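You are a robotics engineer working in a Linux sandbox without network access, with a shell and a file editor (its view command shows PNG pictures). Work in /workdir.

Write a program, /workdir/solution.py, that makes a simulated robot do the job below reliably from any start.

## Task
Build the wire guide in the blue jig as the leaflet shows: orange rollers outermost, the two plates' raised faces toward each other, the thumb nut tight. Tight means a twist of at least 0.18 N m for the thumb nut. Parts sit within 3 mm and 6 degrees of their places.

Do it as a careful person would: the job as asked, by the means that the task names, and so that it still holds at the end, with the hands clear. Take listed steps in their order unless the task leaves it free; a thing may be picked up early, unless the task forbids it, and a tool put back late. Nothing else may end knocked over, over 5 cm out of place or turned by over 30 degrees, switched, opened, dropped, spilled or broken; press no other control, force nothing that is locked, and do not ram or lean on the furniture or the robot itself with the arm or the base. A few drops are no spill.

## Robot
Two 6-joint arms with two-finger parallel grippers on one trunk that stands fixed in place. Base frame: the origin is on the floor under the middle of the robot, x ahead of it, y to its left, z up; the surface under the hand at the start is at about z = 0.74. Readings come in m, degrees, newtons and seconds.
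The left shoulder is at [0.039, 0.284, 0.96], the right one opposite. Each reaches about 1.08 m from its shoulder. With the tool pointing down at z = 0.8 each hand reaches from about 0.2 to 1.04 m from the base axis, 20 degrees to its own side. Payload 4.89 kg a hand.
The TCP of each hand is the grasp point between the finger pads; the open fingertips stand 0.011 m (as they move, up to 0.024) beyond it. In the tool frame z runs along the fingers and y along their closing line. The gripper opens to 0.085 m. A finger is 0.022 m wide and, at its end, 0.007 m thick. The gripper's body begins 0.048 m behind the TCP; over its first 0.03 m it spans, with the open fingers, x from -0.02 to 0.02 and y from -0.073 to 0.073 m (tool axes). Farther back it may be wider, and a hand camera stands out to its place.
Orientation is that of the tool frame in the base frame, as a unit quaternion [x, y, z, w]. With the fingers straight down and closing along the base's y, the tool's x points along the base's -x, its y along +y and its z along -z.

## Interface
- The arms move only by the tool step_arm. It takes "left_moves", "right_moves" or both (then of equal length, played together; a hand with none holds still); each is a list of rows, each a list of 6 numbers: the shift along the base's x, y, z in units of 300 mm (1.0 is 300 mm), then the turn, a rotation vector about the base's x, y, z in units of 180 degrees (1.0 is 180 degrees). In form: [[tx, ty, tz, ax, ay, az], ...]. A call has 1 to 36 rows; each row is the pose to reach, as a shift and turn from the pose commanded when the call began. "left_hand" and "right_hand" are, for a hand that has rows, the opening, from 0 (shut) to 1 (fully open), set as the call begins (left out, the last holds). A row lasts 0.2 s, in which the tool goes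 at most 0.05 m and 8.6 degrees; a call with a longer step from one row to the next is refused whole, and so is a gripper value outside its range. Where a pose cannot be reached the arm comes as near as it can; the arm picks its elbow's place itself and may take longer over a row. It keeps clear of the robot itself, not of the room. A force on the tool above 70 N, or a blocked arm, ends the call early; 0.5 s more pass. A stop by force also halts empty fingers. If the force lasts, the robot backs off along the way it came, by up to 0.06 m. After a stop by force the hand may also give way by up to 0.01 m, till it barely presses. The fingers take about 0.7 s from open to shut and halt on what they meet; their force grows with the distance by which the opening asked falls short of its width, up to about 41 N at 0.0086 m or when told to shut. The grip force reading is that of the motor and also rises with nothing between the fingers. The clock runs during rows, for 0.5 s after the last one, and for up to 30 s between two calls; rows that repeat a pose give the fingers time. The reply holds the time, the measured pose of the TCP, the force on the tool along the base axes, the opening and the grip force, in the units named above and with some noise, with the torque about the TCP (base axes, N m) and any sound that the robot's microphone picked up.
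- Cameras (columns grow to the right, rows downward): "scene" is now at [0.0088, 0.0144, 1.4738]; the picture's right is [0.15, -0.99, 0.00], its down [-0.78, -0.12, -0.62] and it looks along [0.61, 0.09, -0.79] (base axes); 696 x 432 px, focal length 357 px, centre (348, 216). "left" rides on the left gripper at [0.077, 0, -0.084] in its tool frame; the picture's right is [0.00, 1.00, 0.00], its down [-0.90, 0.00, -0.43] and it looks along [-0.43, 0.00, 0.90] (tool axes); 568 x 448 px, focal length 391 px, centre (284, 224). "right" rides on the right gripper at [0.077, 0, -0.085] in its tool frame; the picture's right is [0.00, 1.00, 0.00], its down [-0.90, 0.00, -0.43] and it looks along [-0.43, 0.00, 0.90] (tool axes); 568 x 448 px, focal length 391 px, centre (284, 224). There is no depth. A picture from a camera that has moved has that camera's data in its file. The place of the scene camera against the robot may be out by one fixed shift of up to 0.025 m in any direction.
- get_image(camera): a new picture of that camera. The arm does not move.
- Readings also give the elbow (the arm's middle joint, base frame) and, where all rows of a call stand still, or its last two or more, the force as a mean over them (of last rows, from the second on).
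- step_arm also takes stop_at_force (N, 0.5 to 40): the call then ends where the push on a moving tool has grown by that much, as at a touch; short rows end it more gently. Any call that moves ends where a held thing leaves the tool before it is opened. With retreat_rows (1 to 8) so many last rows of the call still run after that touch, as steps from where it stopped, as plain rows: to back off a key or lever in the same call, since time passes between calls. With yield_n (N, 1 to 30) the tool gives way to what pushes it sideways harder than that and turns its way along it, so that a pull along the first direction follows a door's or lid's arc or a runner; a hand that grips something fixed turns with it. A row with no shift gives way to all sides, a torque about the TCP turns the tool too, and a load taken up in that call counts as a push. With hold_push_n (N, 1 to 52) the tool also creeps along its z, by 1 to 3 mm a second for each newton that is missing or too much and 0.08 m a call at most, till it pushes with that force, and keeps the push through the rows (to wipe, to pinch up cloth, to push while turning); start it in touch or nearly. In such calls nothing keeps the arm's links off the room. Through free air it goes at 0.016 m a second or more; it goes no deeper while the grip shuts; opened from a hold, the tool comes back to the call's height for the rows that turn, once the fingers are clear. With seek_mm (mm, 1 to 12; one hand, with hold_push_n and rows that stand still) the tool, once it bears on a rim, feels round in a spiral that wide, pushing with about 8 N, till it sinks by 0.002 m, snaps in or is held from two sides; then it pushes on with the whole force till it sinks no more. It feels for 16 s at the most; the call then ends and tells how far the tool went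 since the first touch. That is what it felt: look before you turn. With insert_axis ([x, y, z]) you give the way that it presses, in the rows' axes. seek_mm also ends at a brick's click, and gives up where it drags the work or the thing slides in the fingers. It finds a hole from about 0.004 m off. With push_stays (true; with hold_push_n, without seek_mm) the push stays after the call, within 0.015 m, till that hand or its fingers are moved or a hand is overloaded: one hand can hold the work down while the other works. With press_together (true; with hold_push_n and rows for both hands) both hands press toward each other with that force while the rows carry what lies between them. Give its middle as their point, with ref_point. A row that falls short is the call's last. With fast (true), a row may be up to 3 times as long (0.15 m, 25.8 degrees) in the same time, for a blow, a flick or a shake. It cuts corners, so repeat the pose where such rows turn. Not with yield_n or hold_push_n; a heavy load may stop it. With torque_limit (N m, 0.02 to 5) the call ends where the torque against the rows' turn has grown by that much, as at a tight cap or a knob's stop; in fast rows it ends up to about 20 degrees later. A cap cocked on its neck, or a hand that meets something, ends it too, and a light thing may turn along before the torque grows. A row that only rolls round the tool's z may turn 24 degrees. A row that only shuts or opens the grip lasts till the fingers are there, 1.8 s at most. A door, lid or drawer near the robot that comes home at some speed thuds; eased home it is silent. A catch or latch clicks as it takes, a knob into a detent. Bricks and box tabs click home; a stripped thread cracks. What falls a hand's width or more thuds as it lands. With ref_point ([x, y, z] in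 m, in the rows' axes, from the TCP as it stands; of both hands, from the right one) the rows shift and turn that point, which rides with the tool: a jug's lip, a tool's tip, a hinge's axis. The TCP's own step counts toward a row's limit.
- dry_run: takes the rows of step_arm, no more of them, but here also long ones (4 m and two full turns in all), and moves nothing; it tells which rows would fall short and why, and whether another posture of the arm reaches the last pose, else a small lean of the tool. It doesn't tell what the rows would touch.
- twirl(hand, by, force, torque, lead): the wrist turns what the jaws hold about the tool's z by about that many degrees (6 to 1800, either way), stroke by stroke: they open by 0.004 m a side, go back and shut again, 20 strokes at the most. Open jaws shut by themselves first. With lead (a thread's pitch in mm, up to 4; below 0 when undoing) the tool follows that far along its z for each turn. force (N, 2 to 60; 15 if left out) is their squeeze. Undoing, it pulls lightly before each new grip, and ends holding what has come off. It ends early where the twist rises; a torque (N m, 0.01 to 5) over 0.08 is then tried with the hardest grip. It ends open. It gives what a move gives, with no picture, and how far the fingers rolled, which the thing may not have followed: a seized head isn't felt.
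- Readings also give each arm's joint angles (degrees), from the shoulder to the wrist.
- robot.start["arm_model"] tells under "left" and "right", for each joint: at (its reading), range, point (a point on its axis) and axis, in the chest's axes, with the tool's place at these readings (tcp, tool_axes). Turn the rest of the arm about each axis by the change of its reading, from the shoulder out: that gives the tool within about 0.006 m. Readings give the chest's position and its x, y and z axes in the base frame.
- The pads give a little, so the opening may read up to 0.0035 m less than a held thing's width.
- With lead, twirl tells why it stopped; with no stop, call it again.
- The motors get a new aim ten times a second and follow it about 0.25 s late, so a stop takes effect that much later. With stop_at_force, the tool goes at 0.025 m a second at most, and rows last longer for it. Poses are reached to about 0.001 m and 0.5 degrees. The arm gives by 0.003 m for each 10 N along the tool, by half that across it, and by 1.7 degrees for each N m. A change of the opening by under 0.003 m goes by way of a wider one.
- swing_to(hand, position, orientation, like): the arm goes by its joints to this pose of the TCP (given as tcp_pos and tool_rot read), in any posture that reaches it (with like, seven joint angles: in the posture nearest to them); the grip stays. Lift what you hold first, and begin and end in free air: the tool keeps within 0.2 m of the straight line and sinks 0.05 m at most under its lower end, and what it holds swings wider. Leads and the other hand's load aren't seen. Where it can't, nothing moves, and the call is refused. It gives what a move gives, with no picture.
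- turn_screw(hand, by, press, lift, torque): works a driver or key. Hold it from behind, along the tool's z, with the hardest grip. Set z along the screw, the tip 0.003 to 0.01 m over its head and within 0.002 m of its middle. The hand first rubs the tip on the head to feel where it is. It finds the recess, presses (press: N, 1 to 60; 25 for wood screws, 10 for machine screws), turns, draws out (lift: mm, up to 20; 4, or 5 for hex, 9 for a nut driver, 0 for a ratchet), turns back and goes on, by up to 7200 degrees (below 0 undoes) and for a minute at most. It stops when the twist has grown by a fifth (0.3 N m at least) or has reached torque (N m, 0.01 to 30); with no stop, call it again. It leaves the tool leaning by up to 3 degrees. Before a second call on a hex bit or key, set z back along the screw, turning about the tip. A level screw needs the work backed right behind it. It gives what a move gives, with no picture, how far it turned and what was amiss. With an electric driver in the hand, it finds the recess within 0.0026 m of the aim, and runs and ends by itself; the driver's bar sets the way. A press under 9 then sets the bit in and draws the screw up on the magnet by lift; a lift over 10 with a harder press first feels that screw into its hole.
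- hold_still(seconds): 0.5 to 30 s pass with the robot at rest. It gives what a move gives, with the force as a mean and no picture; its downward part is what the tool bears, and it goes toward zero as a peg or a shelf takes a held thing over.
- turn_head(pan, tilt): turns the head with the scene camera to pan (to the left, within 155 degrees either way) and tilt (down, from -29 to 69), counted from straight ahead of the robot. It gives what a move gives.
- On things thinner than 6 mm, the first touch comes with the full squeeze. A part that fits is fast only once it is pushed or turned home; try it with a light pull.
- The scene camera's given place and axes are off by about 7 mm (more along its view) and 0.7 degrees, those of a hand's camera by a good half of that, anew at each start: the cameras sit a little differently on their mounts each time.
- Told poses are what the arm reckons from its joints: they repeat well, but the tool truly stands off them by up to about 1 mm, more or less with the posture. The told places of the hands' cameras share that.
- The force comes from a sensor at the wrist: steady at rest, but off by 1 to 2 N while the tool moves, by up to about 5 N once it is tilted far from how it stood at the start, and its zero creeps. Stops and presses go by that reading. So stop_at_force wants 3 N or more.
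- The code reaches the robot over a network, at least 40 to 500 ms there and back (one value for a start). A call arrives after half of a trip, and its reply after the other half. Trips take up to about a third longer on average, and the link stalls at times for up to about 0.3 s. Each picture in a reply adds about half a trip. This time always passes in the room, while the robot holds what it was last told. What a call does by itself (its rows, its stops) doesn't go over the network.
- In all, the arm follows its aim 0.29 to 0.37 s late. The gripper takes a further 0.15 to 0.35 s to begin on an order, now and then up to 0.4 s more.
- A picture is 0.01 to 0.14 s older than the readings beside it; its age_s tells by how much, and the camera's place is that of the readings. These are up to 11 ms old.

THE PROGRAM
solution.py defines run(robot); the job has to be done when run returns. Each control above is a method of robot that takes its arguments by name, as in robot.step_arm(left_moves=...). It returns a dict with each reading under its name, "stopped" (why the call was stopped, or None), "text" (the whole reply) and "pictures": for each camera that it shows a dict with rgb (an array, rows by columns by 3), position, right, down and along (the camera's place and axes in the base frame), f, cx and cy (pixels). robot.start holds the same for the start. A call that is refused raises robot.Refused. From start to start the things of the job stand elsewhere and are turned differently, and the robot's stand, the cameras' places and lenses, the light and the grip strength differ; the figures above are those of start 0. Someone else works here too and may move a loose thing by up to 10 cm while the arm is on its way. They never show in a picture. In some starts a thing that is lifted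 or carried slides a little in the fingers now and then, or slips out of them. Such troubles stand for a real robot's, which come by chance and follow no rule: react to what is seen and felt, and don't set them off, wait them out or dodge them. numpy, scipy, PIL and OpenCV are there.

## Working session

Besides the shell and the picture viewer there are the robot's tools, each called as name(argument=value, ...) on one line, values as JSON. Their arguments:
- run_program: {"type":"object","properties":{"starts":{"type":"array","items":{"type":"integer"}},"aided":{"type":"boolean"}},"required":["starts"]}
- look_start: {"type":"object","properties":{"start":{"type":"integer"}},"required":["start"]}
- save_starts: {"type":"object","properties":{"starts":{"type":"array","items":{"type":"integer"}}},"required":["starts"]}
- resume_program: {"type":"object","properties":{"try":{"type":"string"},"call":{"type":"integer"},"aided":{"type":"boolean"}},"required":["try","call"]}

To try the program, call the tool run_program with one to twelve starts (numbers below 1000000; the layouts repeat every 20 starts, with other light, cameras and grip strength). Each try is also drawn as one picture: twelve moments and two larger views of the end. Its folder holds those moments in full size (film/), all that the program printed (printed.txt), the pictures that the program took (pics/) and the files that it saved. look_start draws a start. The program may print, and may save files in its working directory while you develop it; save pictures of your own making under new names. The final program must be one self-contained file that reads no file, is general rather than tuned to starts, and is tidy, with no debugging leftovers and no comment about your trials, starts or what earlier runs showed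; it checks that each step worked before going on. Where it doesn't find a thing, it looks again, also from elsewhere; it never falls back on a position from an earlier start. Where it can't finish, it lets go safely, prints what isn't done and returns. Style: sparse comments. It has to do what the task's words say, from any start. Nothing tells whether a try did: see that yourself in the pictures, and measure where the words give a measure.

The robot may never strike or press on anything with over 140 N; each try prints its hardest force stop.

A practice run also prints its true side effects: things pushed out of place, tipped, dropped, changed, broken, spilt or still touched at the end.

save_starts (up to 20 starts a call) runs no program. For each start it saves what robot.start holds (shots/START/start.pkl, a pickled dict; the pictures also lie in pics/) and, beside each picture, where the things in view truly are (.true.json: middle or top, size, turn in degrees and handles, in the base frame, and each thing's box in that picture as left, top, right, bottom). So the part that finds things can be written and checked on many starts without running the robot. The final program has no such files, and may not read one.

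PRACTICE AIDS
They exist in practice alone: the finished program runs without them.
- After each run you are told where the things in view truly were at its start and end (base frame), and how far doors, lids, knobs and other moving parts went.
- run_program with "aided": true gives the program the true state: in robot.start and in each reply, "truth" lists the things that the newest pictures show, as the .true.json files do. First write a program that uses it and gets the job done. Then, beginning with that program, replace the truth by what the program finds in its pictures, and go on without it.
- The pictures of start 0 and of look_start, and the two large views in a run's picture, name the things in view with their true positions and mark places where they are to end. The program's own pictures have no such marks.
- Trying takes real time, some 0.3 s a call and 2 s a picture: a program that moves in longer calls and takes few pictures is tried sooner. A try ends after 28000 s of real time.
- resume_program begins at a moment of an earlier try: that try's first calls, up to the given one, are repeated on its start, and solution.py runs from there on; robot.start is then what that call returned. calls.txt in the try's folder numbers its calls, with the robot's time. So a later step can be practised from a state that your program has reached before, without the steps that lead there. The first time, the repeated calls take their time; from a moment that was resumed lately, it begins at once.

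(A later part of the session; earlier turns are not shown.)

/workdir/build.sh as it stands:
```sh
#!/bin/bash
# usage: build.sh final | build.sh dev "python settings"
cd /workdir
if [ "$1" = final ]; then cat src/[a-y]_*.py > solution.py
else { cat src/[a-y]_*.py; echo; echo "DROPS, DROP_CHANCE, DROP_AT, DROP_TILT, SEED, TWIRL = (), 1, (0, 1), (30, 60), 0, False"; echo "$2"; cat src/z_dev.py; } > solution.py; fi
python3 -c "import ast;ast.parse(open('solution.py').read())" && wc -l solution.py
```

```bash
cd /workdir; cat src/g_cell.py
```

```text
# ---------------------------------------------------------------- the work place

HIGH = 1.05
# x, y, yaw, lean of the left hand: the usual round, and a wider one that looks from other sides
ROUND = [(0.6, 0.38, 0, 10), (0.35, 0.38, 0, 0), (0.35, 0.1, 0, 0), (0.35, -0.18, 0, 0), (0.6, -0.18, 0, 10), (0.6, 0.1, 0, 10)]
WIDE_ROUND = [(0.74, 0.55, -60, 0), (0.6, 0.66, 0, 5), (0.35, 0.64, 0, 0), (0.45, 0.25, -90, 0), (0.3, -0.22, -60, 5),
              (0.55, -0.22, -45, 20), (0.7, -0.05, -30, 10), (0.78, 0.2, -90, 0), (0.7, 0.1, 80, 0)]
# yaw and lean of close views
ANGLES = [(70, 0), (10, -15), (-45, 15), (-90, 0)]


class Cell:
    """Knows where things are, and moves the hands among them."""

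    def __init__(self, robot):
        self.robot, self.left, self.right = robot, Hand(robot, 'left'), Hand(robot, 'right')
        self.leaflet = self.jig = self.stand = None
        self.loose, self.built, self.table = [], [], np.zeros((0, 2), np.float32)

    def things(self, *but):
        return [t for t in (self.leaflet, self.jig, self.stand, *self.built, *self.loose) if t and t not in but]

    def near(self, place, radius, *but):
        return [t for t in self.things(self.leaflet, *but) if t.model.distance(apply(inv(t.T), place)) < radius]

    def on_table(self, place, margin=0.015):
        return cv2.pointPolygonTest(self.table, (float(place[0]), float(place[1])), True) > margin

    def needed(self, kind):
        return sum(step.kind is kind for step in STEPS[len(self.built):])

    def park(self, hand):
        goal = hand_pose((0.35, 0.52 * hand.sign, HIGH), 0)
        if np.linalg.norm(hand.T[:3, 3] - goal[:3, 3]) > 0.01:
            self.carry(hand, goal)

    def make_way(self, hand):
        self.park(self.right if hand is self.left else self.left)

    def reaches(self, hand, T):
        self.make_way(hand)
        return hand.reaches(T)

    def travel(self, hand, goal, opening=None):
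        self.make_way(hand)
        self.carry(hand, goal, opening)

    def carry(self, hand, goal, opening=None):
        """Up, across at the lowest height that clears everything, and down."""
        points, things = hand.points(max(hand.opening, opening or 0)), self.things(hand.part)
        z = max(T[2, 3] + TABLE + 0.04 - apply(T, points)[:, 2].min() for T in (hand.T, goal))
        for z in np.arange(z, z + 0.35, 0.012):
            A, B = (raised(T, max(0, z - T[2, 3])) for T in (hand.T, goal))
            if gaps([A] + between(A, B, 0.015), points, things).min() > 0.012:
                break
        way = [T for T, end in ((A, hand.T), (B, goal)) if T[2, 3] - end[2, 3] > MM] + [goal]
        if opening is not None and way[0] is A and gaps([hand.T], points, things)[0] < 0.012:
            hand.move(way.pop(0))
        hand.move(*way, opening=opening)

    def look_at(self, hand, place, yaw, lean, distance):
        """A picture of the place from as near to this yaw, lean and distance as the hand can come."""
        changes = [(a, b, c) for a in (0, -15, 15, -30, 30, -50, 50) for b in (0, 10, 20, 30) for c in (0, 0.03, 0.06, 0.1, 0.16)]
        for a, b, c in sorted(changes, key=lambda v: abs(v[0]) / 20 + v[1] / 10 + v[2] / 0.04):
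            T = hand_pose(place, yaw + a, lean + b) @ pose((0, 0, -distance - c))
            if hand.near_enough(T) and gaps([T], hand_points(0.085), self.things())[0] > 0.015 and self.reaches(hand, T):
                self.travel(hand, T, 0.085)
                return hand.look()
        return None

    def look_round(self, hand, place, distance):
        angles = [(yaw * hand.sign, lean) for yaw, lean in ANGLES]
        angles = min(angles, angles[::-1], key=lambda a: abs(a[0][0] - hand_yaw(hand.T)))
        return [view for yaw, lean in angles if (view := self.look_at(hand, place, yaw, lean, distance))]

    def overlook(self, stations):
        views = []
        for x, y, yaw, lean in stations:
            self.travel(self.left, hand_pose((x, y, HIGH), yaw, lean), 0.085)
            views.append(self.left.look())
        return views

    def calibrate(self, hand, thing):
        """Finds how the hand's camera truly sits, from views of a thing of known shape. Returns its pose and the views."""
        views = self.look_round(hand, apply(thing.T, (0, 0, thing.model.height)), 0.09)
        for view in views:
            view.explain([t for t in self.things(thing) if t.slot is None])
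        if len(views) > 1:
            mount, T, share = align_camera(views, hand.mount, thing, self.near(thing.centre, 0.15, thing))
            if share > 0.55:
                hand.mount, hand.calibrated = mount, True
                return T, [view.remounted(mount) for view in views]
        raise Trouble(f'the {hand.side} camera could not be checked against the {thing.kind.name}')

    def find_jig(self, views):
        """Finds the leaflet and the jig, and sets the left camera right by the jig."""
        self.leaflet = find_leaflet(views)
        for view in views:
            view.explain(self.things(self.jig))
        self.jig = next(iter(find(views, JIG, self.on_table)), None)
        if not self.jig:
            raise Trouble('the jig is not in sight')
        T, close = self.calibrate(self.left, self.jig)
        self.jig.T = max(twins(JIG, T), key=lambda T: fit(close, POCKET, T, [0.5, 0.5, 0, 0, 0, 0]).merit)
        views = [view.remounted(self.left.mount) for view in views]
        self.leaflet = find_leaflet(views)
        return views

    def find_stand(self, views):
        """Finds the axle stand, and sees from its side what it holds and so which end is which."""
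        before, self.stand = self.stand, next(iter(find(views, STAND, self.on_table)), None)
        view = self.stand and self.look_at(self.left, self.stand.centre, wrap(2 * yaw_of(self.stand.T) + 180) / 2, 15, 0.13)
        options = []
        for T in twins(STAND, self.stand.T) if view else ():
            found = fit([view], STAND.model, T, [4, 4, 0, 0, 0, 1.5])
            fits = [(fit([view], kind.model, found.T @ slot, [0.5, 0.5, 0.3, 1.5, 1.5, 0], others=[Thing(STAND, found.T)]), kind, slot)
                    for kind, slot in SLOTS]
            parts = [Thing(kind, found.T @ slot, slot) for f, kind, slot in fits if f.share > 0.5]
            as_before = bool(before) and T[:3, 0] @ before.T[:3, 0] > 0.9
            if found.share > 0.4:
                options.append(((as_before, found.merit + sum(max(f.merit, 0) for f, _, _ in fits)), found.T, parts))
        if not options:
            self.stand = before
            raise Trouble('the axle stand is not in sight')
        _, self.stand.T, self.loose = max(options, key=lambda option: option[0])

    def survey(self, wide):
        """Looks over the whole table and lists the loose things anew."""
        views = self.overlook(ROUND)
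        self.table = cv2.convexHull(np.vstack([view.table_points() for view in views]).astype(np.float32))[:, 0]
        views += self.overlook(WIDE_ROUND * wide)
        if not self.left.calibrated:
            views = self.find_jig(views)
        for view in views:
            view.explain(self.things(self.stand, *self.loose))
        self.find_stand(views)
        for view in views:
            view.explain([self.stand] + self.loose)
        for kind in STANDING:
            self.loose += find(views, kind, self.on_table)[:self.needed(kind)]
        for plate in self.parts(PLATE):
            plate.sure = False
        return views

    def parts(self, kind):
        return [part for part in self.loose if part.kind is kind]

    def lacks(self, kind):
        return len(self.parts(kind)) < self.needed(kind)

    def search(self, kind, views, way):
        """Looks closely wherever the views show something like a lost part, and along the way that it was carried."""
        places = []
        for _ in range(2):
            if found := recognise(views, kind, self.on_table, []):
                places.append(apply(found.T, kind.model.middle))
                for view in views:
                    view.explain([Thing(kind, found.T)])
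        for place in places + [np.r_[place[:2], TABLE + 0.02] for place in way]:
            if self.lacks(kind) and (part := self.examine(kind, place)):
                self.loose.append(part)

    def examine(self, kind, place):
        """Finds out from several sides how a part lies that is at or near the place. None if there is none."""
        for _ in range(2):
            views = self.look_round(self.left, place, 0.085)
            for view in views:
                view.explain(self.things())
            allowed = lambda p: self.on_table(p) and np.linalg.norm(p - place) < 0.14
            found = recognise(views, kind, allowed, self.near(place, 0.08))
            if not found:
                break
            part = Thing(kind, settled(kind, found.T))
            if np.linalg.norm(part.centre - place) < 0.04:
                return part if found.share > 0.4 else None
            place = part.centre
        return None

    def make_sure(self, kind):
        for part in self.parts(kind):
            if not part.sure:
                self.loose.remove(part)
                self.loose += filter(None, [self.examine(kind, part.centre)])

    def move_stand(self, T):
        self.stand.T = T
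        for part in self.loose:
            if part.slot is not None:
                part.T = T @ part.slot

    def check_place(self, view, part):
        """Refines the part's place by a view from right above it. Tells whether it is there."""
        others = self.near(part.centre, 0.06, part)
        if part.slot is not None:
            stand = fit([view], STAND.model, self.stand.T, [3, 3, 0.3, 0, 0, 1.5], others=self.near(self.stand.centre, 0.1, self.stand))
            if stand.share < 0.45:
                raise Trouble('the axle stand is not where it was')
            self.move_stand(stand.T)
            return True
        spins = part.kind in (PLATE, BOLT) or 15 < tilt_of(part.T) < 165
        found, *rivals = [fit([view], part.model, T, [3, 3, 0.2, 0, 0, 2 * spins], others=others) for T in twins(part.kind, part.T)]
        if found.share < 0.5 or any(rival.merit > found.merit for rival in rivals):
            return False
        part.T = found.T
        view.explain(self.things())
        close = lambda p: np.linalg.norm(p - part.centre) < 0.09
        if any(t.sure for kind in STANDING for t in find([view], kind, close)):
            raise Trouble('something has been put beside the ' + part.kind.name)
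        return True
```

```bash
cd /workdir; cat src/h_job.py; cat src/z_dev.py
```

```text
# ---------------------------------------------------------------- the job

class Job(Cell):
    def goal(self, step):
        return self.jig.T @ flat(step.x * MM, 0, step.z * MM) @ (FLIP if step.flipped else np.eye(4))

    def choose_grasp(self, hand, part, grasps):
        """The grasp in reach with the most room on both sides of the fingers, and the opening for it."""
        things, options = self.things(part), []
        for grasp in grasps:
            if not hand.near_enough(grasp.T):
                continue
            for slack in (14, 8, 5):
                opening = grasp.width + slack * MM
                gap, above = gaps([grasp.T, raised(grasp.T, 5 * MM)], hand.points(opening), things) / MM
                if gap > 0.4 and above > 1.5:
                    awkward = abs(hand_yaw(grasp.T) + 45 * hand.sign) / 100
                    options.append((min(above, slack / 2, 6) - grasp.cost - awkward, grasp, opening))
                    if above > slack / 2:
                        break
        options.sort(key=lambda option: -option[0])
        return next((option[1:] for option in options[:25] if self.reaches(hand, option[1].T)), None)

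    def pick(self, hand, part, grasp, opening):
        """Takes the part. Returns False if it turned out to lie otherwise than listed."""
        if not hand.calibrated:
            self.calibrate(hand, self.stand)
        G, before = grasp.T, part.T
        above = part.hull[:, 2].max() - apply(G, hand.points(opening))[:, 2].min() + (0.022 if part.slot is None else 0.032)
        self.travel(hand, raised(G, above), opening)
        if not self.check_place(hand.look(), part):
            part.sure = False
            return False
        G = part.T @ inv(before) @ G
        if gaps([raised(G, 2 * MM)], hand.points(opening), self.things(part))[0] < 0.5 * MM:
            return False
        hand.move(raised(G, above - 0.012), step=0.01)
        hand.feel(G, 4 * MM, 6)
        if hand.T[2, 3] - G[2, 3] > 2 * MM:
            raise Trouble(f'the fingers met something on the way to the {part.kind.name}')
        hand.grip(0)
        if not max(min(grasp.width, part.kind.width * MM, part.model.height) - 3.5 * MM, 1.5 * MM) < hand.opening < grasp.width + 2 * MM:
            hand.release(opening)
            raise Trouble(f'the fingers missed the {part.kind.name}')
        held = inv(G) @ part.T
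        held[:3, :3] = Rot.from_matrix(held[:3, :3]).as_matrix()
        held[:3, 3] += apply(inv(hand.T), part.centre) * (1, 0, 1) - apply(held, part.model.middle)
        hand.part, hand.held, hand.width, hand.way, part.slot = part, held, hand.opening, [part.centre], None
        hand.move(raised(hand.T, 0.025), step=0.008)
        return True

    def check_hold(self, hand):
        """Sees whether the part has slid in the fingers, and takes that into account."""
        part, view, look = hand.part, [hand.look()], dict(margin=2)
        still = fit(view, part.model, part.T, [0.3, 0.3, 0.3, 0, 0, 0], **look)
        slid = fit(view, part.model, part.T, [0, 0, 6, 0, 0, 0], **look)
        if part.kind is PLATE or slid.share < 0.4:
            slid = fit(view, part.model, slid.T, [3, 0, 3, 0, 4, 0], hand.T[:3, :3], **look)
        if max(still.share, slid.share) < 0.35:
            raise Trouble(f'the {part.kind.name} sits askew in the fingers')
        if np.abs(apply(slid.T, part.model.hull) - part.hull).max() > 1.5 * MM and slid.merit > 0.9 * still.merit:
            part.T, hand.held = slid.T, inv(hand.T) @ slid.T

    def free_places(self, part):
        """Places on the open table that both hands reach, nearest first."""
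        grid = np.array([(x, y, TABLE) for x in np.arange(0.3, 0.76, 0.03) for y in np.arange(-0.25, 0.5, 0.03)])
        grid = np.array([p for p in grid if self.on_table(p, 0.09) and np.linalg.norm(p[:2] - self.left.base) < 0.8])
        room = np.min([t.model.distance(apply(inv(t.T), grid)) for t in self.things(part)], axis=0)
        room -= np.linalg.norm(part.model.hull - part.model.middle, axis=1).max()
        cost = np.linalg.norm(grid - part.centre, axis=1) - 8 * np.minimum(room, 0.06)
        return grid[np.argsort(cost)][room[np.argsort(cost)] > 0.015]

    def landing(self, hand, part, held, width, upright):
        """A pose of the hand in which the held part rests on the table, or a pin stands in the axle stand."""
        kind, axis = part.kind, DOWN[:3, :3] @ held[:3, 2]
        plumb = np.degrees(np.arctan2(axis[0], axis[2]))
        if abs(axis[1]) > (0.2 if upright else 0.98):
            leans = [] if upright else [0]
        else:
            turns = (0,) + (180,) * (kind not in (BOLT, NUT)) if upright else (90, -90) * (kind is not PLATE)
            leans = [lean for lean in wrap(plumb + np.array(turns)) if FLATTEST - 7 < lean < STEEPEST + 4]
        if upright and kind is PIN:
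            taken = [t.slot[0, 3] / MM for t in self.parts(PIN) if t.slot is not None]
            places = [apply(self.stand.T, (x * MM, 0, 4 * MM)) for x in STAND_HOLES if not np.isclose(x, taken).any()]
        else:
            places = self.free_places(part)[:40:2]
        options = []
        for lean in leans:
            for rank, place in enumerate(places):
                outward = np.degrees(np.arctan2(*(place[:2] - hand.base)[::-1]))
                # A flat hand must lie across the arm, or the wrist would come down on the table.
                yaws = [outward + side + d for side in (90, -90) for d in range(-30, 31, 10)] if lean < -35 else range(-120, 121, 20)
                for yaw in yaws:
                    P = hand_pose((0, 0, 0), yaw, lean)
                    T = P @ held
                    P[:3, 3] = place - (*apply(T, part.model.middle)[:2], apply(T, part.model.hull)[:, 2].min())
                    foot_astray = 0 if upright else abs(np.degrees(np.arctan2(-T[1, 2], -T[0, 2])) + 30) / 40
                    if hand.near_enough(P):
                        options.append((rank / 2 + foot_astray + abs(wrap(yaw - hand_yaw(part.T @ inv(held)))) / 90, P))
        points, things = hand_points(round(width + 10 * MM, 3)), self.things(part)
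        options.sort(key=lambda option: option[0])
        return next((P for _, P in options[:200] if gaps([raised(P, 5 * MM)], points, things)[0] > 2.5 * MM
                     and gaps([raised(P, 0.012)], points, things)[0] > 8 * MM and hand.reaches(P)), None)

    def set_down(self, hand):
        part = hand.part
        for upright in (True, False):
            P = self.landing(hand, part, hand.held, hand.width, upright)
            if P is not None:
                break
        else:
            raise Failure(f'there is no room to put the {part.kind.name} down')
        racked = upright and part.kind is PIN
        self.travel(hand, raised(P, 0.028 if racked else 0.014))
        hand.feel(raised(P, -5 * MM), 2 * MM, 4)
        short = hand.T[2, 3] - P[2, 3]
        if racked and short > 8 * MM:
            hand.play([hand.T] * 2, hold_push_n=6, seek_mm=4, insert_axis=[0, 0, -1])
            short = hand.T[2, 3] - P[2, 3]
        hand.release(hand.width + 10 * MM)
        hand.move(raised(hand.T, 0.05), step=0.012)
        part.T, part.sure = settled(part.kind, raised(part.T, -short)), racked or upright and short < 8 * MM
        if racked:
            part.slot = flat(min(STAND_HOLES, key=lambda x: abs(x * MM - apply(inv(self.stand.T), part.centre)[0])) * MM, 0, 4 * MM)
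            self.move_stand(self.stand.T)
            if short > 8 * MM:
                part.slot = None
                raise Trouble('the pin did not go into the axle stand')

    def rearrange(self, part):
        """Stands a fallen part up, or takes a part to where the left hand can do more with it."""
        tilt = tilt_of(right_way_up(part))
        standing = part.kind is PLATE or tilt < 15
        choices = [(self.left, turning_grasps(part))] * (not standing)
        for hand in (self.left, self.right):
            choices.append((hand, standing_grasps(part, (0, 12, 24, -15)) if standing or tilt > 165 else lying_grasps(part)))
        for hand, grasps in choices:
            if choice := self.choose_grasp(hand, part, grasps):
                if self.pick(hand, part, *choice):
                    self.set_down(hand)
                return
        raise Failure(f'neither hand can get at the {part.kind.name}')

    def fetch(self, step):
        """Works toward having the step's part in the left hand, and tells whether it is there."""
        self.make_sure(step.kind)
        if self.lacks(step.kind):
            raise Trouble(f'one {step.kind.name} is missing')
        parts = self.parts(step.kind)
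        if step.kind is PLATE:
            parts = [part for part in parts if (part.T[2, 2] < 0) == step.flipped]
            if not parts:
                raise Trouble('no plate lies with the right face up')
        part = min(parts, key=lambda t: (t.slot is not None, np.linalg.norm(t.centre - self.jig.centre)))
        part.T = right_way_up(part)
        if step.kind is PLATE or tilt_of(part.T) < 15:
            leans = (0, 10, 18, 26) if step.kind in (PIN, BOLT) else (0,)
            if choice := self.choose_grasp(self.left, part, standing_grasps(part, leans)):
                return self.pick(self.left, part, *choice)
        self.rearrange(part)
        return False

    def seat(self, step):
        """The step's goal, spun so that the fingers hold the part across the jig or wherever they have room."""
        hand, goal = self.left, self.goal(step)
        goals = [goal @ flat(0, 0, 0, spin) for spin in range(0, 360, {PLATE: 360, BOLT: 90}.get(step.kind, 2))]
        wish = wrap(2 * (yaw_of(goal) + 90)) / 2 - 90 * (step.kind is not BOLT)
        goals.sort(key=lambda T: abs(hand_yaw(T @ inv(hand.held)) - wish))
        points, things = hand_points(round(hand.width + 8 * MM, 3)), self.things(hand.part)
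        for T in goals:
            P = T @ inv(hand.held)
            if gaps([raised(P, 2 * MM)], points, things)[0] > 2 * MM and hand.reaches(P):
                return T
        raise Trouble(f'the hand has no room at the place of the {step.name}')

    def insert(self, step):
        """Lowers the held part into its place until it is felt to be home."""
        hand, goal = self.left, self.seat(step)
        aim = lambda dz: raised(goal @ inv(hand.held), dz * MM)
        short = lambda: (hand.T[2, 3] - aim(0)[2, 3]) / MM
        force = 5 if step.kind is NUT else 12
        self.travel(hand, aim(step.entry + 12))
        for _ in range(3):
            self.check_hold(hand)
            hand.move(aim(step.entry + 5), step=4 * MM)
            hand.feel(aim(-7), 3 * MM, force)
            if short() > 1.5:
                self.check_hold(hand)
            if short() > 1.5:
                hand.play([hand.T] * 2, hold_push_n=force, seek_mm=3, insert_axis=[0, 0, -1])
            if short() < (10 if step.kind in (ORANGE, WHITE, SPACER) else 1.8):
                return
            hand.move(raised(hand.T, (step.entry + 12 - short()) * MM), step=6 * MM)
        raise Trouble(f'the {step.name} does not go in')

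    def in_place(self, step, others, views=()):
        """Whether the step's part is seen in its place, in the given views or from two more sides."""
        goal = self.goal(step)
        top = apply(goal, step.kind.model.middle)
        loose = 1.5 * (step.kind in (PIN, BOLT))
        seen = lambda view: view and fit([view], step.kind.model, goal, [0.7, 0.7, 0.5, loose, loose, 0.3], others=others).share > 0.55
        return any(map(seen, views)) or any(seen(self.look_at(self.left, top, yaw, 0, 0.09)) for yaw in (-10, -60))

    def put(self, step):
        hand, part = self.left, self.left.part
        self.insert(step)
        hand.release(hand.width + 8 * MM)
        part.T = self.goal(step)
        hand.move(raised(hand.T, 0.045), step=0.01)
        if not self.in_place(step, self.built, [hand.look()]):
            raise Trouble(f'the {step.name} is not seen in its place')
        self.loose.remove(part)
        self.built.append(part)

    def tighten(self, step):
        """Sets the held nut on the bolt and runs it down until the twist has risen."""
        hand, nut = self.left, self.left.part
        self.insert(step)
        held, seat = hand.held, self.goal(step._replace(z=NUT_SEAT))
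        hand.part = None
        for _ in range(8):
            stopped = hand.read(self.robot.twirl(hand='left', by=1800, force=15, torque=NUT_TORQUE, lead=THREAD_PITCH))
            found = fit([hand.look()], NUT.model, raised(seat, (hand.T @ held)[2, 3] - seat[2, 3]), [0.5, 0.5, 3, 0, 0, 0], margin=4)
            nut.T, high = found.T, found.T[2, 3] - seat[2, 3]
            if found.share < 0.45:
                break
            if stopped and 'torque asked for' in stopped and high < 1.2 * MM:
                hand.move(raised(hand.T, 0.05), step=0.01)
                self.loose.remove(nut)
                self.built.append(nut)
                return
        raise Trouble('the thumb nut does not run down tight')

    def take_stock(self, wide):
        """Frees the hands and finds out anew how things stand."""
        step = STEPS[len(self.built)]
        for hand in (self.left, self.right):
            if hand.part:
                self.set_down(hand)
        views = self.survey(wide)
        self.make_sure(step.kind)
        if self.lacks(step.kind) and step.kind is not NUT and self.in_place(step, self.built):
            self.built.append(Thing(step.kind, self.goal(step)))
        if self.lacks(step.kind):
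            self.search(step.kind, views, self.left.way + self.right.way)

    def build(self):
        for hand in (self.left, self.right):
            hand.move(raised(hand.T, max(0.0, HIGH - hand.T[2, 3])))
        troubles, known = 0, False
        for _ in range(80):
            try:
                if not known:
                    self.take_stock(wide=troubles > 1)
                    known = True
                step = STEPS[len(self.built)]
                if self.fetch(step):
                    (self.tighten if step.kind is NUT else self.put)(step)
                    troubles = 0
            except Trouble as trouble:
                troubles, known = troubles + 1, False
                if troubles > 5:
                    raise Failure(trouble)
                print(f'Looking again: {trouble}.')
            if len(self.built) == len(STEPS):
                return
        raise Failure('too many tries')

    def withdraw(self):
        for hand in (self.left, self.right):
            if hand.part:
                self.set_down(hand)
            self.park(hand)


def run(robot):
    job = Job(robot)
    try:
        job.build()
        print('The wire guide is built and the thumb nut is tight.')
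    except (Failure, robot.Refused) as why:
        print(f'Stopped: {why}. Not done: {", ".join(step.name for step in STEPS[len(job.built):])}.')
    try:
        job.withdraw()
    except (Trouble, Failure, robot.Refused) as why:
        print(f'The hands could not be taken clear: {why}.')


# ================================================================ dev harness
import pickle, time, traceback, sys
LOG, OUT = [], []
_print = print
def print(*a):
    OUT.append(' '.join(str(x) for x in a))
_run = run
def _names(ts): return [(t.kind.name, t.T.copy(), t.sure) for t in ts]
def _caller():
    f = sys._getframe(2); n = []
    while f:
        if f.f_code.co_name in ('survey', 'find_stand', 'calibrate', 'examine', 'pick', 'check_hold', 'in_place', 'put', 'tighten', 'set_down'): n.append(f.f_code.co_name)
        f = f.f_back
    return n[0] if n else '?'
def run(robot):
    S = dict(job=None, truth=[], t0=time.time())
    init = Job.__init__
    def job_init(self, r):
        init(self, r); S['job'] = self
    Job.__init__ = job_init
    def look(self):
        r = robot.get_image(camera=self.side); pic = r['pictures'][self.side]; j = S['job']
        S['truth'] = r.get('truth') or []
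        small = dict(pic); small['rgb'] = cv2.imencode('.png', np.ascontiguousarray(pic['rgb']))[1]
        LOG.append(dict(tag=_caller(), pic=small, tool=self.T, mount=self.mount, opening=self.opening, side=self.side, truth=S['truth'], step=len(j.built),
                        things=_names(j.things()), held=(self.part.kind.name, self.held) if self.part else None))
        return View(pic, self.T, self.mount, self.opening)
    Hand.look = look
    TRUE = {'bolt': 'square head bolt'}
    def err(t):
        c = [u for u in S['truth'] if u['name'] == TRUE.get(t.kind.name, t.kind.name)]
        if not c: return f'{t.kind.name} {t.centre.round(3)} tilt {tilt_of(t.T):.0f}'
        u = min(c, key=lambda u: np.linalg.norm(t.centre - u['centre']))
        return f"{t.kind.name} {t.centre.round(3)} tilt {tilt_of(t.T):.0f}/{u['tilt']} err {((t.centre - u['centre']) * 1000).round(1)}"
    def wrap_method(cls, name, after=None, before=None):
        f = getattr(cls, name)
        def g(self, *a, **k):
            if before: before(self, *a, **k)
            r = f(self, *a, **k)
            if after: after(self, r, *a, **k)
            return r
        setattr(cls, name, g)
    wrap_method(Cell, 'calibrate', lambda j, r, h, t: print(f'  cal {h.side} #{len(LOG)}', r[0][:3, 3].round(4), round(yaw_of(r[0]), 2), len(r[1])))
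    wrap_method(Cell, 'survey', lambda j, r, k: print(f'  survey #{len(LOG)}', k, [f"{t.kind.name}{'' if t.sure else '? ' + str(t.centre.round(3))}" if t.slot is None else round(t.slot[0, 3] / MM) for t in j.loose]))
    wrap_method(Cell, 'examine', lambda j, r, k, p: print(f'  examine #{len(LOG)}', k.name, p.round(3), r and err(r)))
    wrap_method(Cell, 'check_place', lambda j, r, v, t: print(f'  place #{len(LOG)}', r, err(t)))
    wrap_method(Job, 'pick', lambda j, r, h, t, g, o: print(f'  pick {h.side} {r} yaw {hand_yaw(g.T):.0f} lean {np.degrees(np.arcsin(-g.T[2, 0])):.0f} slack {(o - g.width) * 1000:.0f} width {h.opening * 1000:.1f}'))
    def hold_before(j, h): S['held'] = h.held
    wrap_method(Job, 'check_hold', lambda j, r, h: print(f'  hold #{len(LOG)}', 'same' if h.held is S['held'] else 'SLID ' + str(((h.held - S['held'])[:3, 3] * 1000).round(1)), err(h.part)), hold_before)
    wrap_method(Job, 'insert', lambda j, r, s: print(f'  insert {s.name}: short {(j.left.part.T[2, 3] - j.goal(s)[2, 3]) * 1000:.1f} side {((j.left.part.T[:2, 3] - j.goal(s)[:2, 3]) * 1000).round(1)} t={S["t"]:.0f} real={time.time() - S["t0"]:.0f}'))
    wrap_method(Job, 'in_place', lambda j, r, s, *a: print(f'  in_place #{len(LOG)} {s.name} {r}'))
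    wrap_method(Job, 'set_down', lambda j, r, h: print(f'  set down {h.side} at {h.T[:3, 3].round(3)} yaw {hand_yaw(h.T):.0f} lean {np.degrees(np.arcsin(-h.T[2, 0])):.0f}'))
    def read_before(h, reply):
        S['t'] = reply.get('t', 0)
        extra = [l for l in reply['text'].split('\n') if not l.startswith(('t:', 'left', 'right', 'chest', 'head', 'stopped', 'truth'))]
        stop = reply['stopped']
        if reply is not robot.start and (extra or (stop and 'changed by as much' not in stop)): print('    >', stop, str(extra)[:300])
    wrap_method(Hand, 'read', None, read_before)
    def reaches(self, T):
        poses = between(self.T, raised(T, 0.06), 0.3, 25) + [T]
        text = robot.dry_run(**self.rows(poses))['text']
        if 'every row is in reach' not in text and S.get('dry') != len(LOG):
            S['dry'] = len(LOG); print('    dry', self.side, len(poses), self.T[:3, 3].round(2), round(hand_yaw(self.T)), T[:3, 3].round(2), round(hand_yaw(T)), repr(text[:420]))
        return 'every row is in reach' in text
    Hand.reaches = reaches
    if DROPS:
        rng = np.random.default_rng(int(abs(robot.start['pictures']['left']['rgb'].astype(int).sum())) + SEED); done = set()
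        def drop(j, step):
            h = j.left
            if step.name in done or not any(step.name.startswith(d) for d in DROPS): return
            done.add(step.name)
            if rng.random() > DROP_CHANCE: return
            goal = raised(j.seat(step) @ inv(h.held), (step.entry + 12) * MM)
            f = rng.uniform(*DROP_AT); mid = between(h.T, goal, 0.002)
            T = mid[min(len(mid) - 1, int(f * len(mid)))]; T = raised(T, max(h.T[2, 3], goal[2, 3]) - T[2, 3] + rng.uniform(0, 0.02))
            T = T @ pose(rot=turn('y', rng.uniform(*DROP_TILT) * (0.3 if step.kind is PLATE else 1)))
            while gaps([T], h.points(0.085), j.things(h.part))[0] < 0.01: T = raised(T, 0.005)
            if not h.reaches(T): return
            j.travel(h, T); print('  DROP', step.name, round(f, 2), h.part.centre.round(3), round(tilt_of(h.part.T)))
            w = h.way; h.part = None
            d = (goal[:3, 3] - h.T[:3, 3]) * (1, 1, 0); d *= min(1, 0.1 / np.linalg.norm(d)) * (rng.random() < 0.7)
            h.play([pose(d * s + (0, 0, 0.02 * s)) @ h.T for s in (0.1, 0.35, 0.7, 1)], h.width + 0.02); h.grip(0); h.way = w
            raise Trouble('dropped on purpose')
        wrap_method(Job, 'insert', None, drop)
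    if not TWIRL:
        def fake(j, step):
            j.insert(step); nut = j.left.part; j.left.release(0.04); j.left.move(raised(j.left.T, 0.05)); j.loose.remove(nut); j.built.append(nut)
        Job.tighten = fake
    try:
        _run(robot)
    except Exception:
        print(traceback.format_exc())
    pickle.dump(LOG, open('log.pkl', 'wb'))
    open('out.txt', 'w').write('\n'.join(OUT) + '\n')
    _print(OUT[-1][-400:])
```

```bash
cd /workdir; ./build.sh dev "TWIRL=True"; cat dev/brief.sh; ls runs | tail -30
```

```text
1355 solution.py
#!/bin/bash
# brief.sh RUN starts... : print the log without the routine lines
r=$1; shift
for s in "$@"; do echo "== $s"; python3 - /workdir/runs/${r}_start$s/out.txt <<'P'
import sys,re
L=open(sys.argv[1]).read().split('\n'); out=[]; hot=0
for l in L:
    routine=re.match(r'\s+(place #\d+ True|pick left True|hold #\d+ same|insert|in_place #\d+ .* True|cal )',l)
    if not routine: hot=1
    if l.startswith('  in_place') and l.endswith('True'):
        if hot: out.append(l)
        hot=0; continue
    if hot: out.append(l.replace("'rail plate'","P").replace("'orange roller'","O").replace("'white roller'","W").replace("'spacer'","S").replace("'thumb nut'","N").replace('; the commanded pose is now the measured one',''))
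print('\n'.join(x[:210] for x in out if x))
P
done
009_start10
009_start11
009_start12
009_start13
009_start14
009_start15
009_start17
009_start4
009_start6
009_start7
009_start8
009_start9
010_start17
010_start5
011_start0
011_start10
011_start17
011_start5
012_start1
012_start11
012_start12
012_start13
012_start17
012_start2
012_start3
012_start4
012_start6
012_start7
012_start8
012_start9
```

run_program(starts=[1,2,7,9,14,16], aided=true)

```text
start 1: the program ran to its end; ended at 659 s after 297 calls; force stops 0; side effects: none; picture: runs/013_start1/film.png
truly, at the start (base frame, m): square head bolt middle [0.735, -0.077, 0.783], turned -79.0 degrees; rail plate middle [0.573, 0.284, 0.746], turned 103.0 degrees; rail plate middle [0.684, 0.357, 0.746], turned -110.0 degrees; axle pin middle [0.742, -0.117, 0.769], turned -79.0 degrees; orange roller middle [0.82, -0.231, 0.752], turned -74.0 degrees; axle pin middle [0.749, -0.156, 0.769], turned -79.0 degrees; white roller middle [0.504, -0.143, 0.752], turned 103.0 degrees; axle pin middle [0.757, -0.195, 0.769], turned -79.0 degrees; white roller middle [0.676, -0.149, 0.752], turned -110.0 degrees; axle pin middle [0.764, -0.235, 0.769], turned -79.0 degrees; orange roller middle [0.782, 0.185, 0.752], turned -47.0 degrees; spacer middle [0.556, 0.146, 0.753], turned -18.0 degrees; thumb nut middle [0.449, 0.041, 0.748], turned -165.0 degrees; axle stand middle [0.749, -0.156, 0.75], turned -79.0 degrees; leaflet middle [0.941, 0.054, 0.873], turned -86.0 degrees
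truly, at the end (base frame, m): rail plate middle [0.66, 0.08, 0.762], turned -90.0 degrees; rail plate middle [0.66, 0.08, 0.8], turned -90.0 degrees; axle pin middle [0.66, 0.088, 0.781], turned -131.0 degrees; spacer middle [0.66, 0.12, 0.781], turned -65.0 degrees; thumb nut middle [0.66, 0.12, 0.814], turned 85.0 degrees
The wire guide is built and the thumb nut is tight.

start 2: the program ran to its end; ended at 553 s after 267 calls; force stops 0; side effects: none; picture: runs/013_start2/film.png
truly, at the start (base frame, m): square head bolt middle [0.774, -0.028, 0.783], turned -96.0 degrees; rail plate middle [0.555, 0.306, 0.746], turned 98.0 degrees; rail plate middle [0.774, 0.44, 0.746], turned -109.0 degrees; axle pin middle [0.77, -0.068, 0.769], turned -96.0 degrees; orange roller middle [0.857, -0.144, 0.752], turned 67.0 degrees; axle pin middle [0.767, -0.108, 0.769], turned -96.0 degrees; white roller middle [0.604, 0.182, 0.752], turned -161.0 degrees; axle pin middle [0.763, -0.148, 0.769], turned -96.0 degrees; white roller middle [0.515, -0.024, 0.752], turned -36.0 degrees; axle pin middle [0.759, -0.188, 0.769], turned -96.0 degrees; orange roller middle [0.647, 0.053, 0.752], turned -99.0 degrees; spacer middle [0.697, 0.019, 0.753], turned 85.0 degrees; thumb nut middle [0.665, -0.104, 0.748], turned -67.0 degrees; axle stand middle [0.767, -0.108, 0.75], turned -96.0 degrees
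truly, at the end (base frame, m): rail plate middle [0.71, 0.18, 0.762], turned -90.0 degrees; rail plate middle [0.71, 0.181, 0.8], turned -90.0 degrees; axle pin middle [0.71, 0.146, 0.781], turned -138.0 degrees; axle pin middle [0.71, 0.168, 0.781], turned -139.0 degrees; axle pin middle [0.71, 0.188, 0.781], turned -139.0 degrees; spacer middle [0.71, 0.221, 0.781], turned 40.0 degrees; thumb nut middle [0.71, 0.221, 0.814], turned -169.0 degrees
The wire guide is built and the thumb nut is tight.

start 7: the program ran to its end; ended at 540 s after 255 calls; force stops 0; side effects: none; picture: runs/013_start7/film.png
truly, at the start (base frame, m): square head bolt middle [0.68, 0.065, 0.783], turned -90.0 degrees; rail plate middle [0.457, 0.232, 0.746], turned 49.0 degrees; rail plate middle [0.692, 0.465, 0.746], turned -90.0 degrees; orange roller middle [0.561, -0.078, 0.752], turned 43.0 degrees; white roller middle [0.477, 0.054, 0.752], turned 130.0 degrees; white roller middle [0.626, -0.058, 0.752], turned 131.0 degrees; axle pin middle [0.68, -0.095, 0.769], turned -90.0 degrees; orange roller middle [0.73, -0.082, 0.752], turned 84.0 degrees; spacer middle [0.574, 0.06, 0.753], turned -13.0 degrees; thumb nut middle [0.839, -0.027, 0.748], turned 164.0 degrees; axle stand middle [0.68, -0.015, 0.75], turned -90.0 degrees; leaflet middle [0.853, 0.233, 0.873], turned -82.0 degrees
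truly, at the end (base frame, m): rail plate middle [0.61, 0.23, 0.762], turned -90.0 degrees; rail plate middle [0.61, 0.23, 0.8], turned -90.0 degrees; axle pin middle [0.61, 0.196, 0.781], turned -138.0 degrees; axle pin middle [0.61, 0.218, 0.781], turned -138.0 degrees; axle pin middle [0.61, 0.238, 0.781], turned -136.0 degrees; spacer middle [0.61, 0.27, 0.781], turned -56.0 degrees; thumb nut middle [0.61, 0.271, 0.814], turned -41.0 degrees
The wire guide is built and the thumb nut is tight.

start 9: the program ran to its end; ended at 710 s after 325 calls; force stops 0; side effects: none; picture: runs/013_start9/film.png
truly, at the start (base frame, m): rail plate middle [0.549, 0.31, 0.746], turned -70.0 degrees; rail plate middle [0.672, 0.438, 0.746], turned -129.0 degrees; axle pin middle [0.838, -0.005, 0.769], turned -89.0 degrees; orange roller middle [0.883, -0.014, 0.752], turned 171.0 degrees; white roller middle [0.846, 0.22, 0.752], turned 51.0 degrees; axle pin middle [0.839, -0.085, 0.769], turned -89.0 degrees; white roller middle [0.685, 0.285, 0.752], turned 128.0 degrees; axle pin middle [0.839, -0.125, 0.769], turned -89.0 degrees; orange roller middle [0.667, 0.141, 0.752], turned -84.0 degrees; spacer middle [0.848, 0.275, 0.753], turned -99.0 degrees; thumb nut middle [0.685, 0.098, 0.748], turned 169.0 degrees; axle stand middle [0.839, -0.045, 0.75], turned -89.0 degrees
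truly, at the end (base frame, m): rail plate middle [0.76, 0.23, 0.762], turned -90.0 degrees; rail plate middle [0.76, 0.229, 0.8], turned -90.0 degrees; axle pin middle [0.76, 0.237, 0.781], turned -136.0 degrees; spacer middle [0.76, 0.27, 0.781], turned -144.0 degrees; thumb nut middle [0.76, 0.27, 0.814], turned 54.0 degrees
The wire guide is built and the thumb nut is tight.

start 14: the program ran to its end; ended at 605 s after 362 calls; force stops 0; side effects: none; picture: runs/013_start14/film.png
truly, at the start (base frame, m): square head bolt middle [0.757, 0.047, 0.783], turned -71.0 degrees; rail plate middle [0.594, 0.39, 0.746], turned -34.0 degrees; rail plate middle [0.807, 0.37, 0.746], turned -106.0 degrees; axle pin middle [0.77, 0.009, 0.769], turned -71.0 degrees; orange roller middle [0.558, 0.29, 0.752], turned -117.0 degrees; axle pin middle [0.783, -0.029, 0.769], turned -71.0 degrees; white roller middle [0.595, -0.065, 0.752], turned -61.0 degrees; axle pin middle [0.796, -0.067, 0.769], turned -71.0 degrees; white roller middle [0.826, 0.109, 0.752], turned -168.0 degrees; axle pin middle [0.809, -0.104, 0.769], turned -71.0 degrees; orange roller middle [0.611, 0.017, 0.752], turned -83.0 degrees; spacer middle [0.682, -0.02, 0.753], turned 31.0 degrees; thumb nut middle [0.557, 0.218, 0.748], turned 137.0 degrees; leaflet middle [0.996, 0.11, 0.873], turned -84.0 degrees; axle stand middle [0.783, -0.029, 0.75], turned -71.0 degrees
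truly, at the end (base frame, m): square head bolt middle [0.71, 0.22, 0.781], turned 0.0 degrees; rail plate middle [0.695, 0.192, 0.766], turned -48.0 degrees; rail plate middle [0.869, 0.402, 0.746], turned -113.0 degrees; orange roller middle [0.558, 0.29, 0.752], turned -117.0 degrees; white roller middle [0.595, -0.065, 0.752], turned -61.0 degrees; white roller middle [0.826, 0.109, 0.752], turned -168.0 degrees; orange roller middle [0.611, 0.017, 0.752], turned -83.0 degrees; spacer middle [0.682, -0.02, 0.753], turned 31.0 degrees; thumb nut middle [0.557, 0.218, 0.748], turned 137.0 degrees
Stopped: no plate lies with the right face up. Not done: lower plate, pin 4, pin 3, pin 2, pin 1, roller 4, roller 3, roller 2, roller 1, spacer, upper plate, thumb nut.

start 16: the program ran to its end; ended at 741 s after 362 calls; force stops 0; side effects: none; picture: runs/013_start16/film.png
truly, at the start (base frame, m): square head bolt middle [0.667, -0.067, 0.783], turned -87.0 degrees; rail plate middle [0.378, 0.255, 0.746], turned 47.0 degrees; rail plate middle [0.539, 0.396, 0.746], turned -109.0 degrees; axle pin middle [0.669, -0.107, 0.769], turned -87.0 degrees; orange roller middle [0.696, 0.22, 0.752], turned -38.0 degrees; axle pin middle [0.671, -0.147, 0.769], turned -87.0 degrees; white roller middle [0.492, 0.165, 0.752], turned -176.0 degrees; axle pin middle [0.674, -0.187, 0.769], turned -87.0 degrees; white roller middle [0.533, 0.236, 0.752], turned -169.0 degrees; axle pin middle [0.676, -0.227, 0.769], turned -87.0 degrees; orange roller middle [0.47, -0.005, 0.752], turned 157.0 degrees; spacer middle [0.742, -0.214, 0.753], turned -141.0 degrees; thumb nut middle [0.564, -0.19, 0.748], turned 80.0 degrees; axle stand middle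 [0.671, -0.147, 0.75], turned -87.0 degrees; leaflet middle [0.862, 0.184, 0.873], turned -86.0 degrees
truly, at the end (base frame, m): rail plate middle [0.61, 0.13, 0.762], turned -90.0 degrees; rail plate middle [0.61, 0.13, 0.8], turned -90.0 degrees; axle pin middle [0.61, 0.138, 0.781], turned -133.0 degrees; spacer middle [0.61, 0.17, 0.781], turned -168.0 degrees; thumb nut middle [0.61, 0.171, 0.814], turned -19.0 degrees
The wire guide is built and the thumb nut is tight.
```

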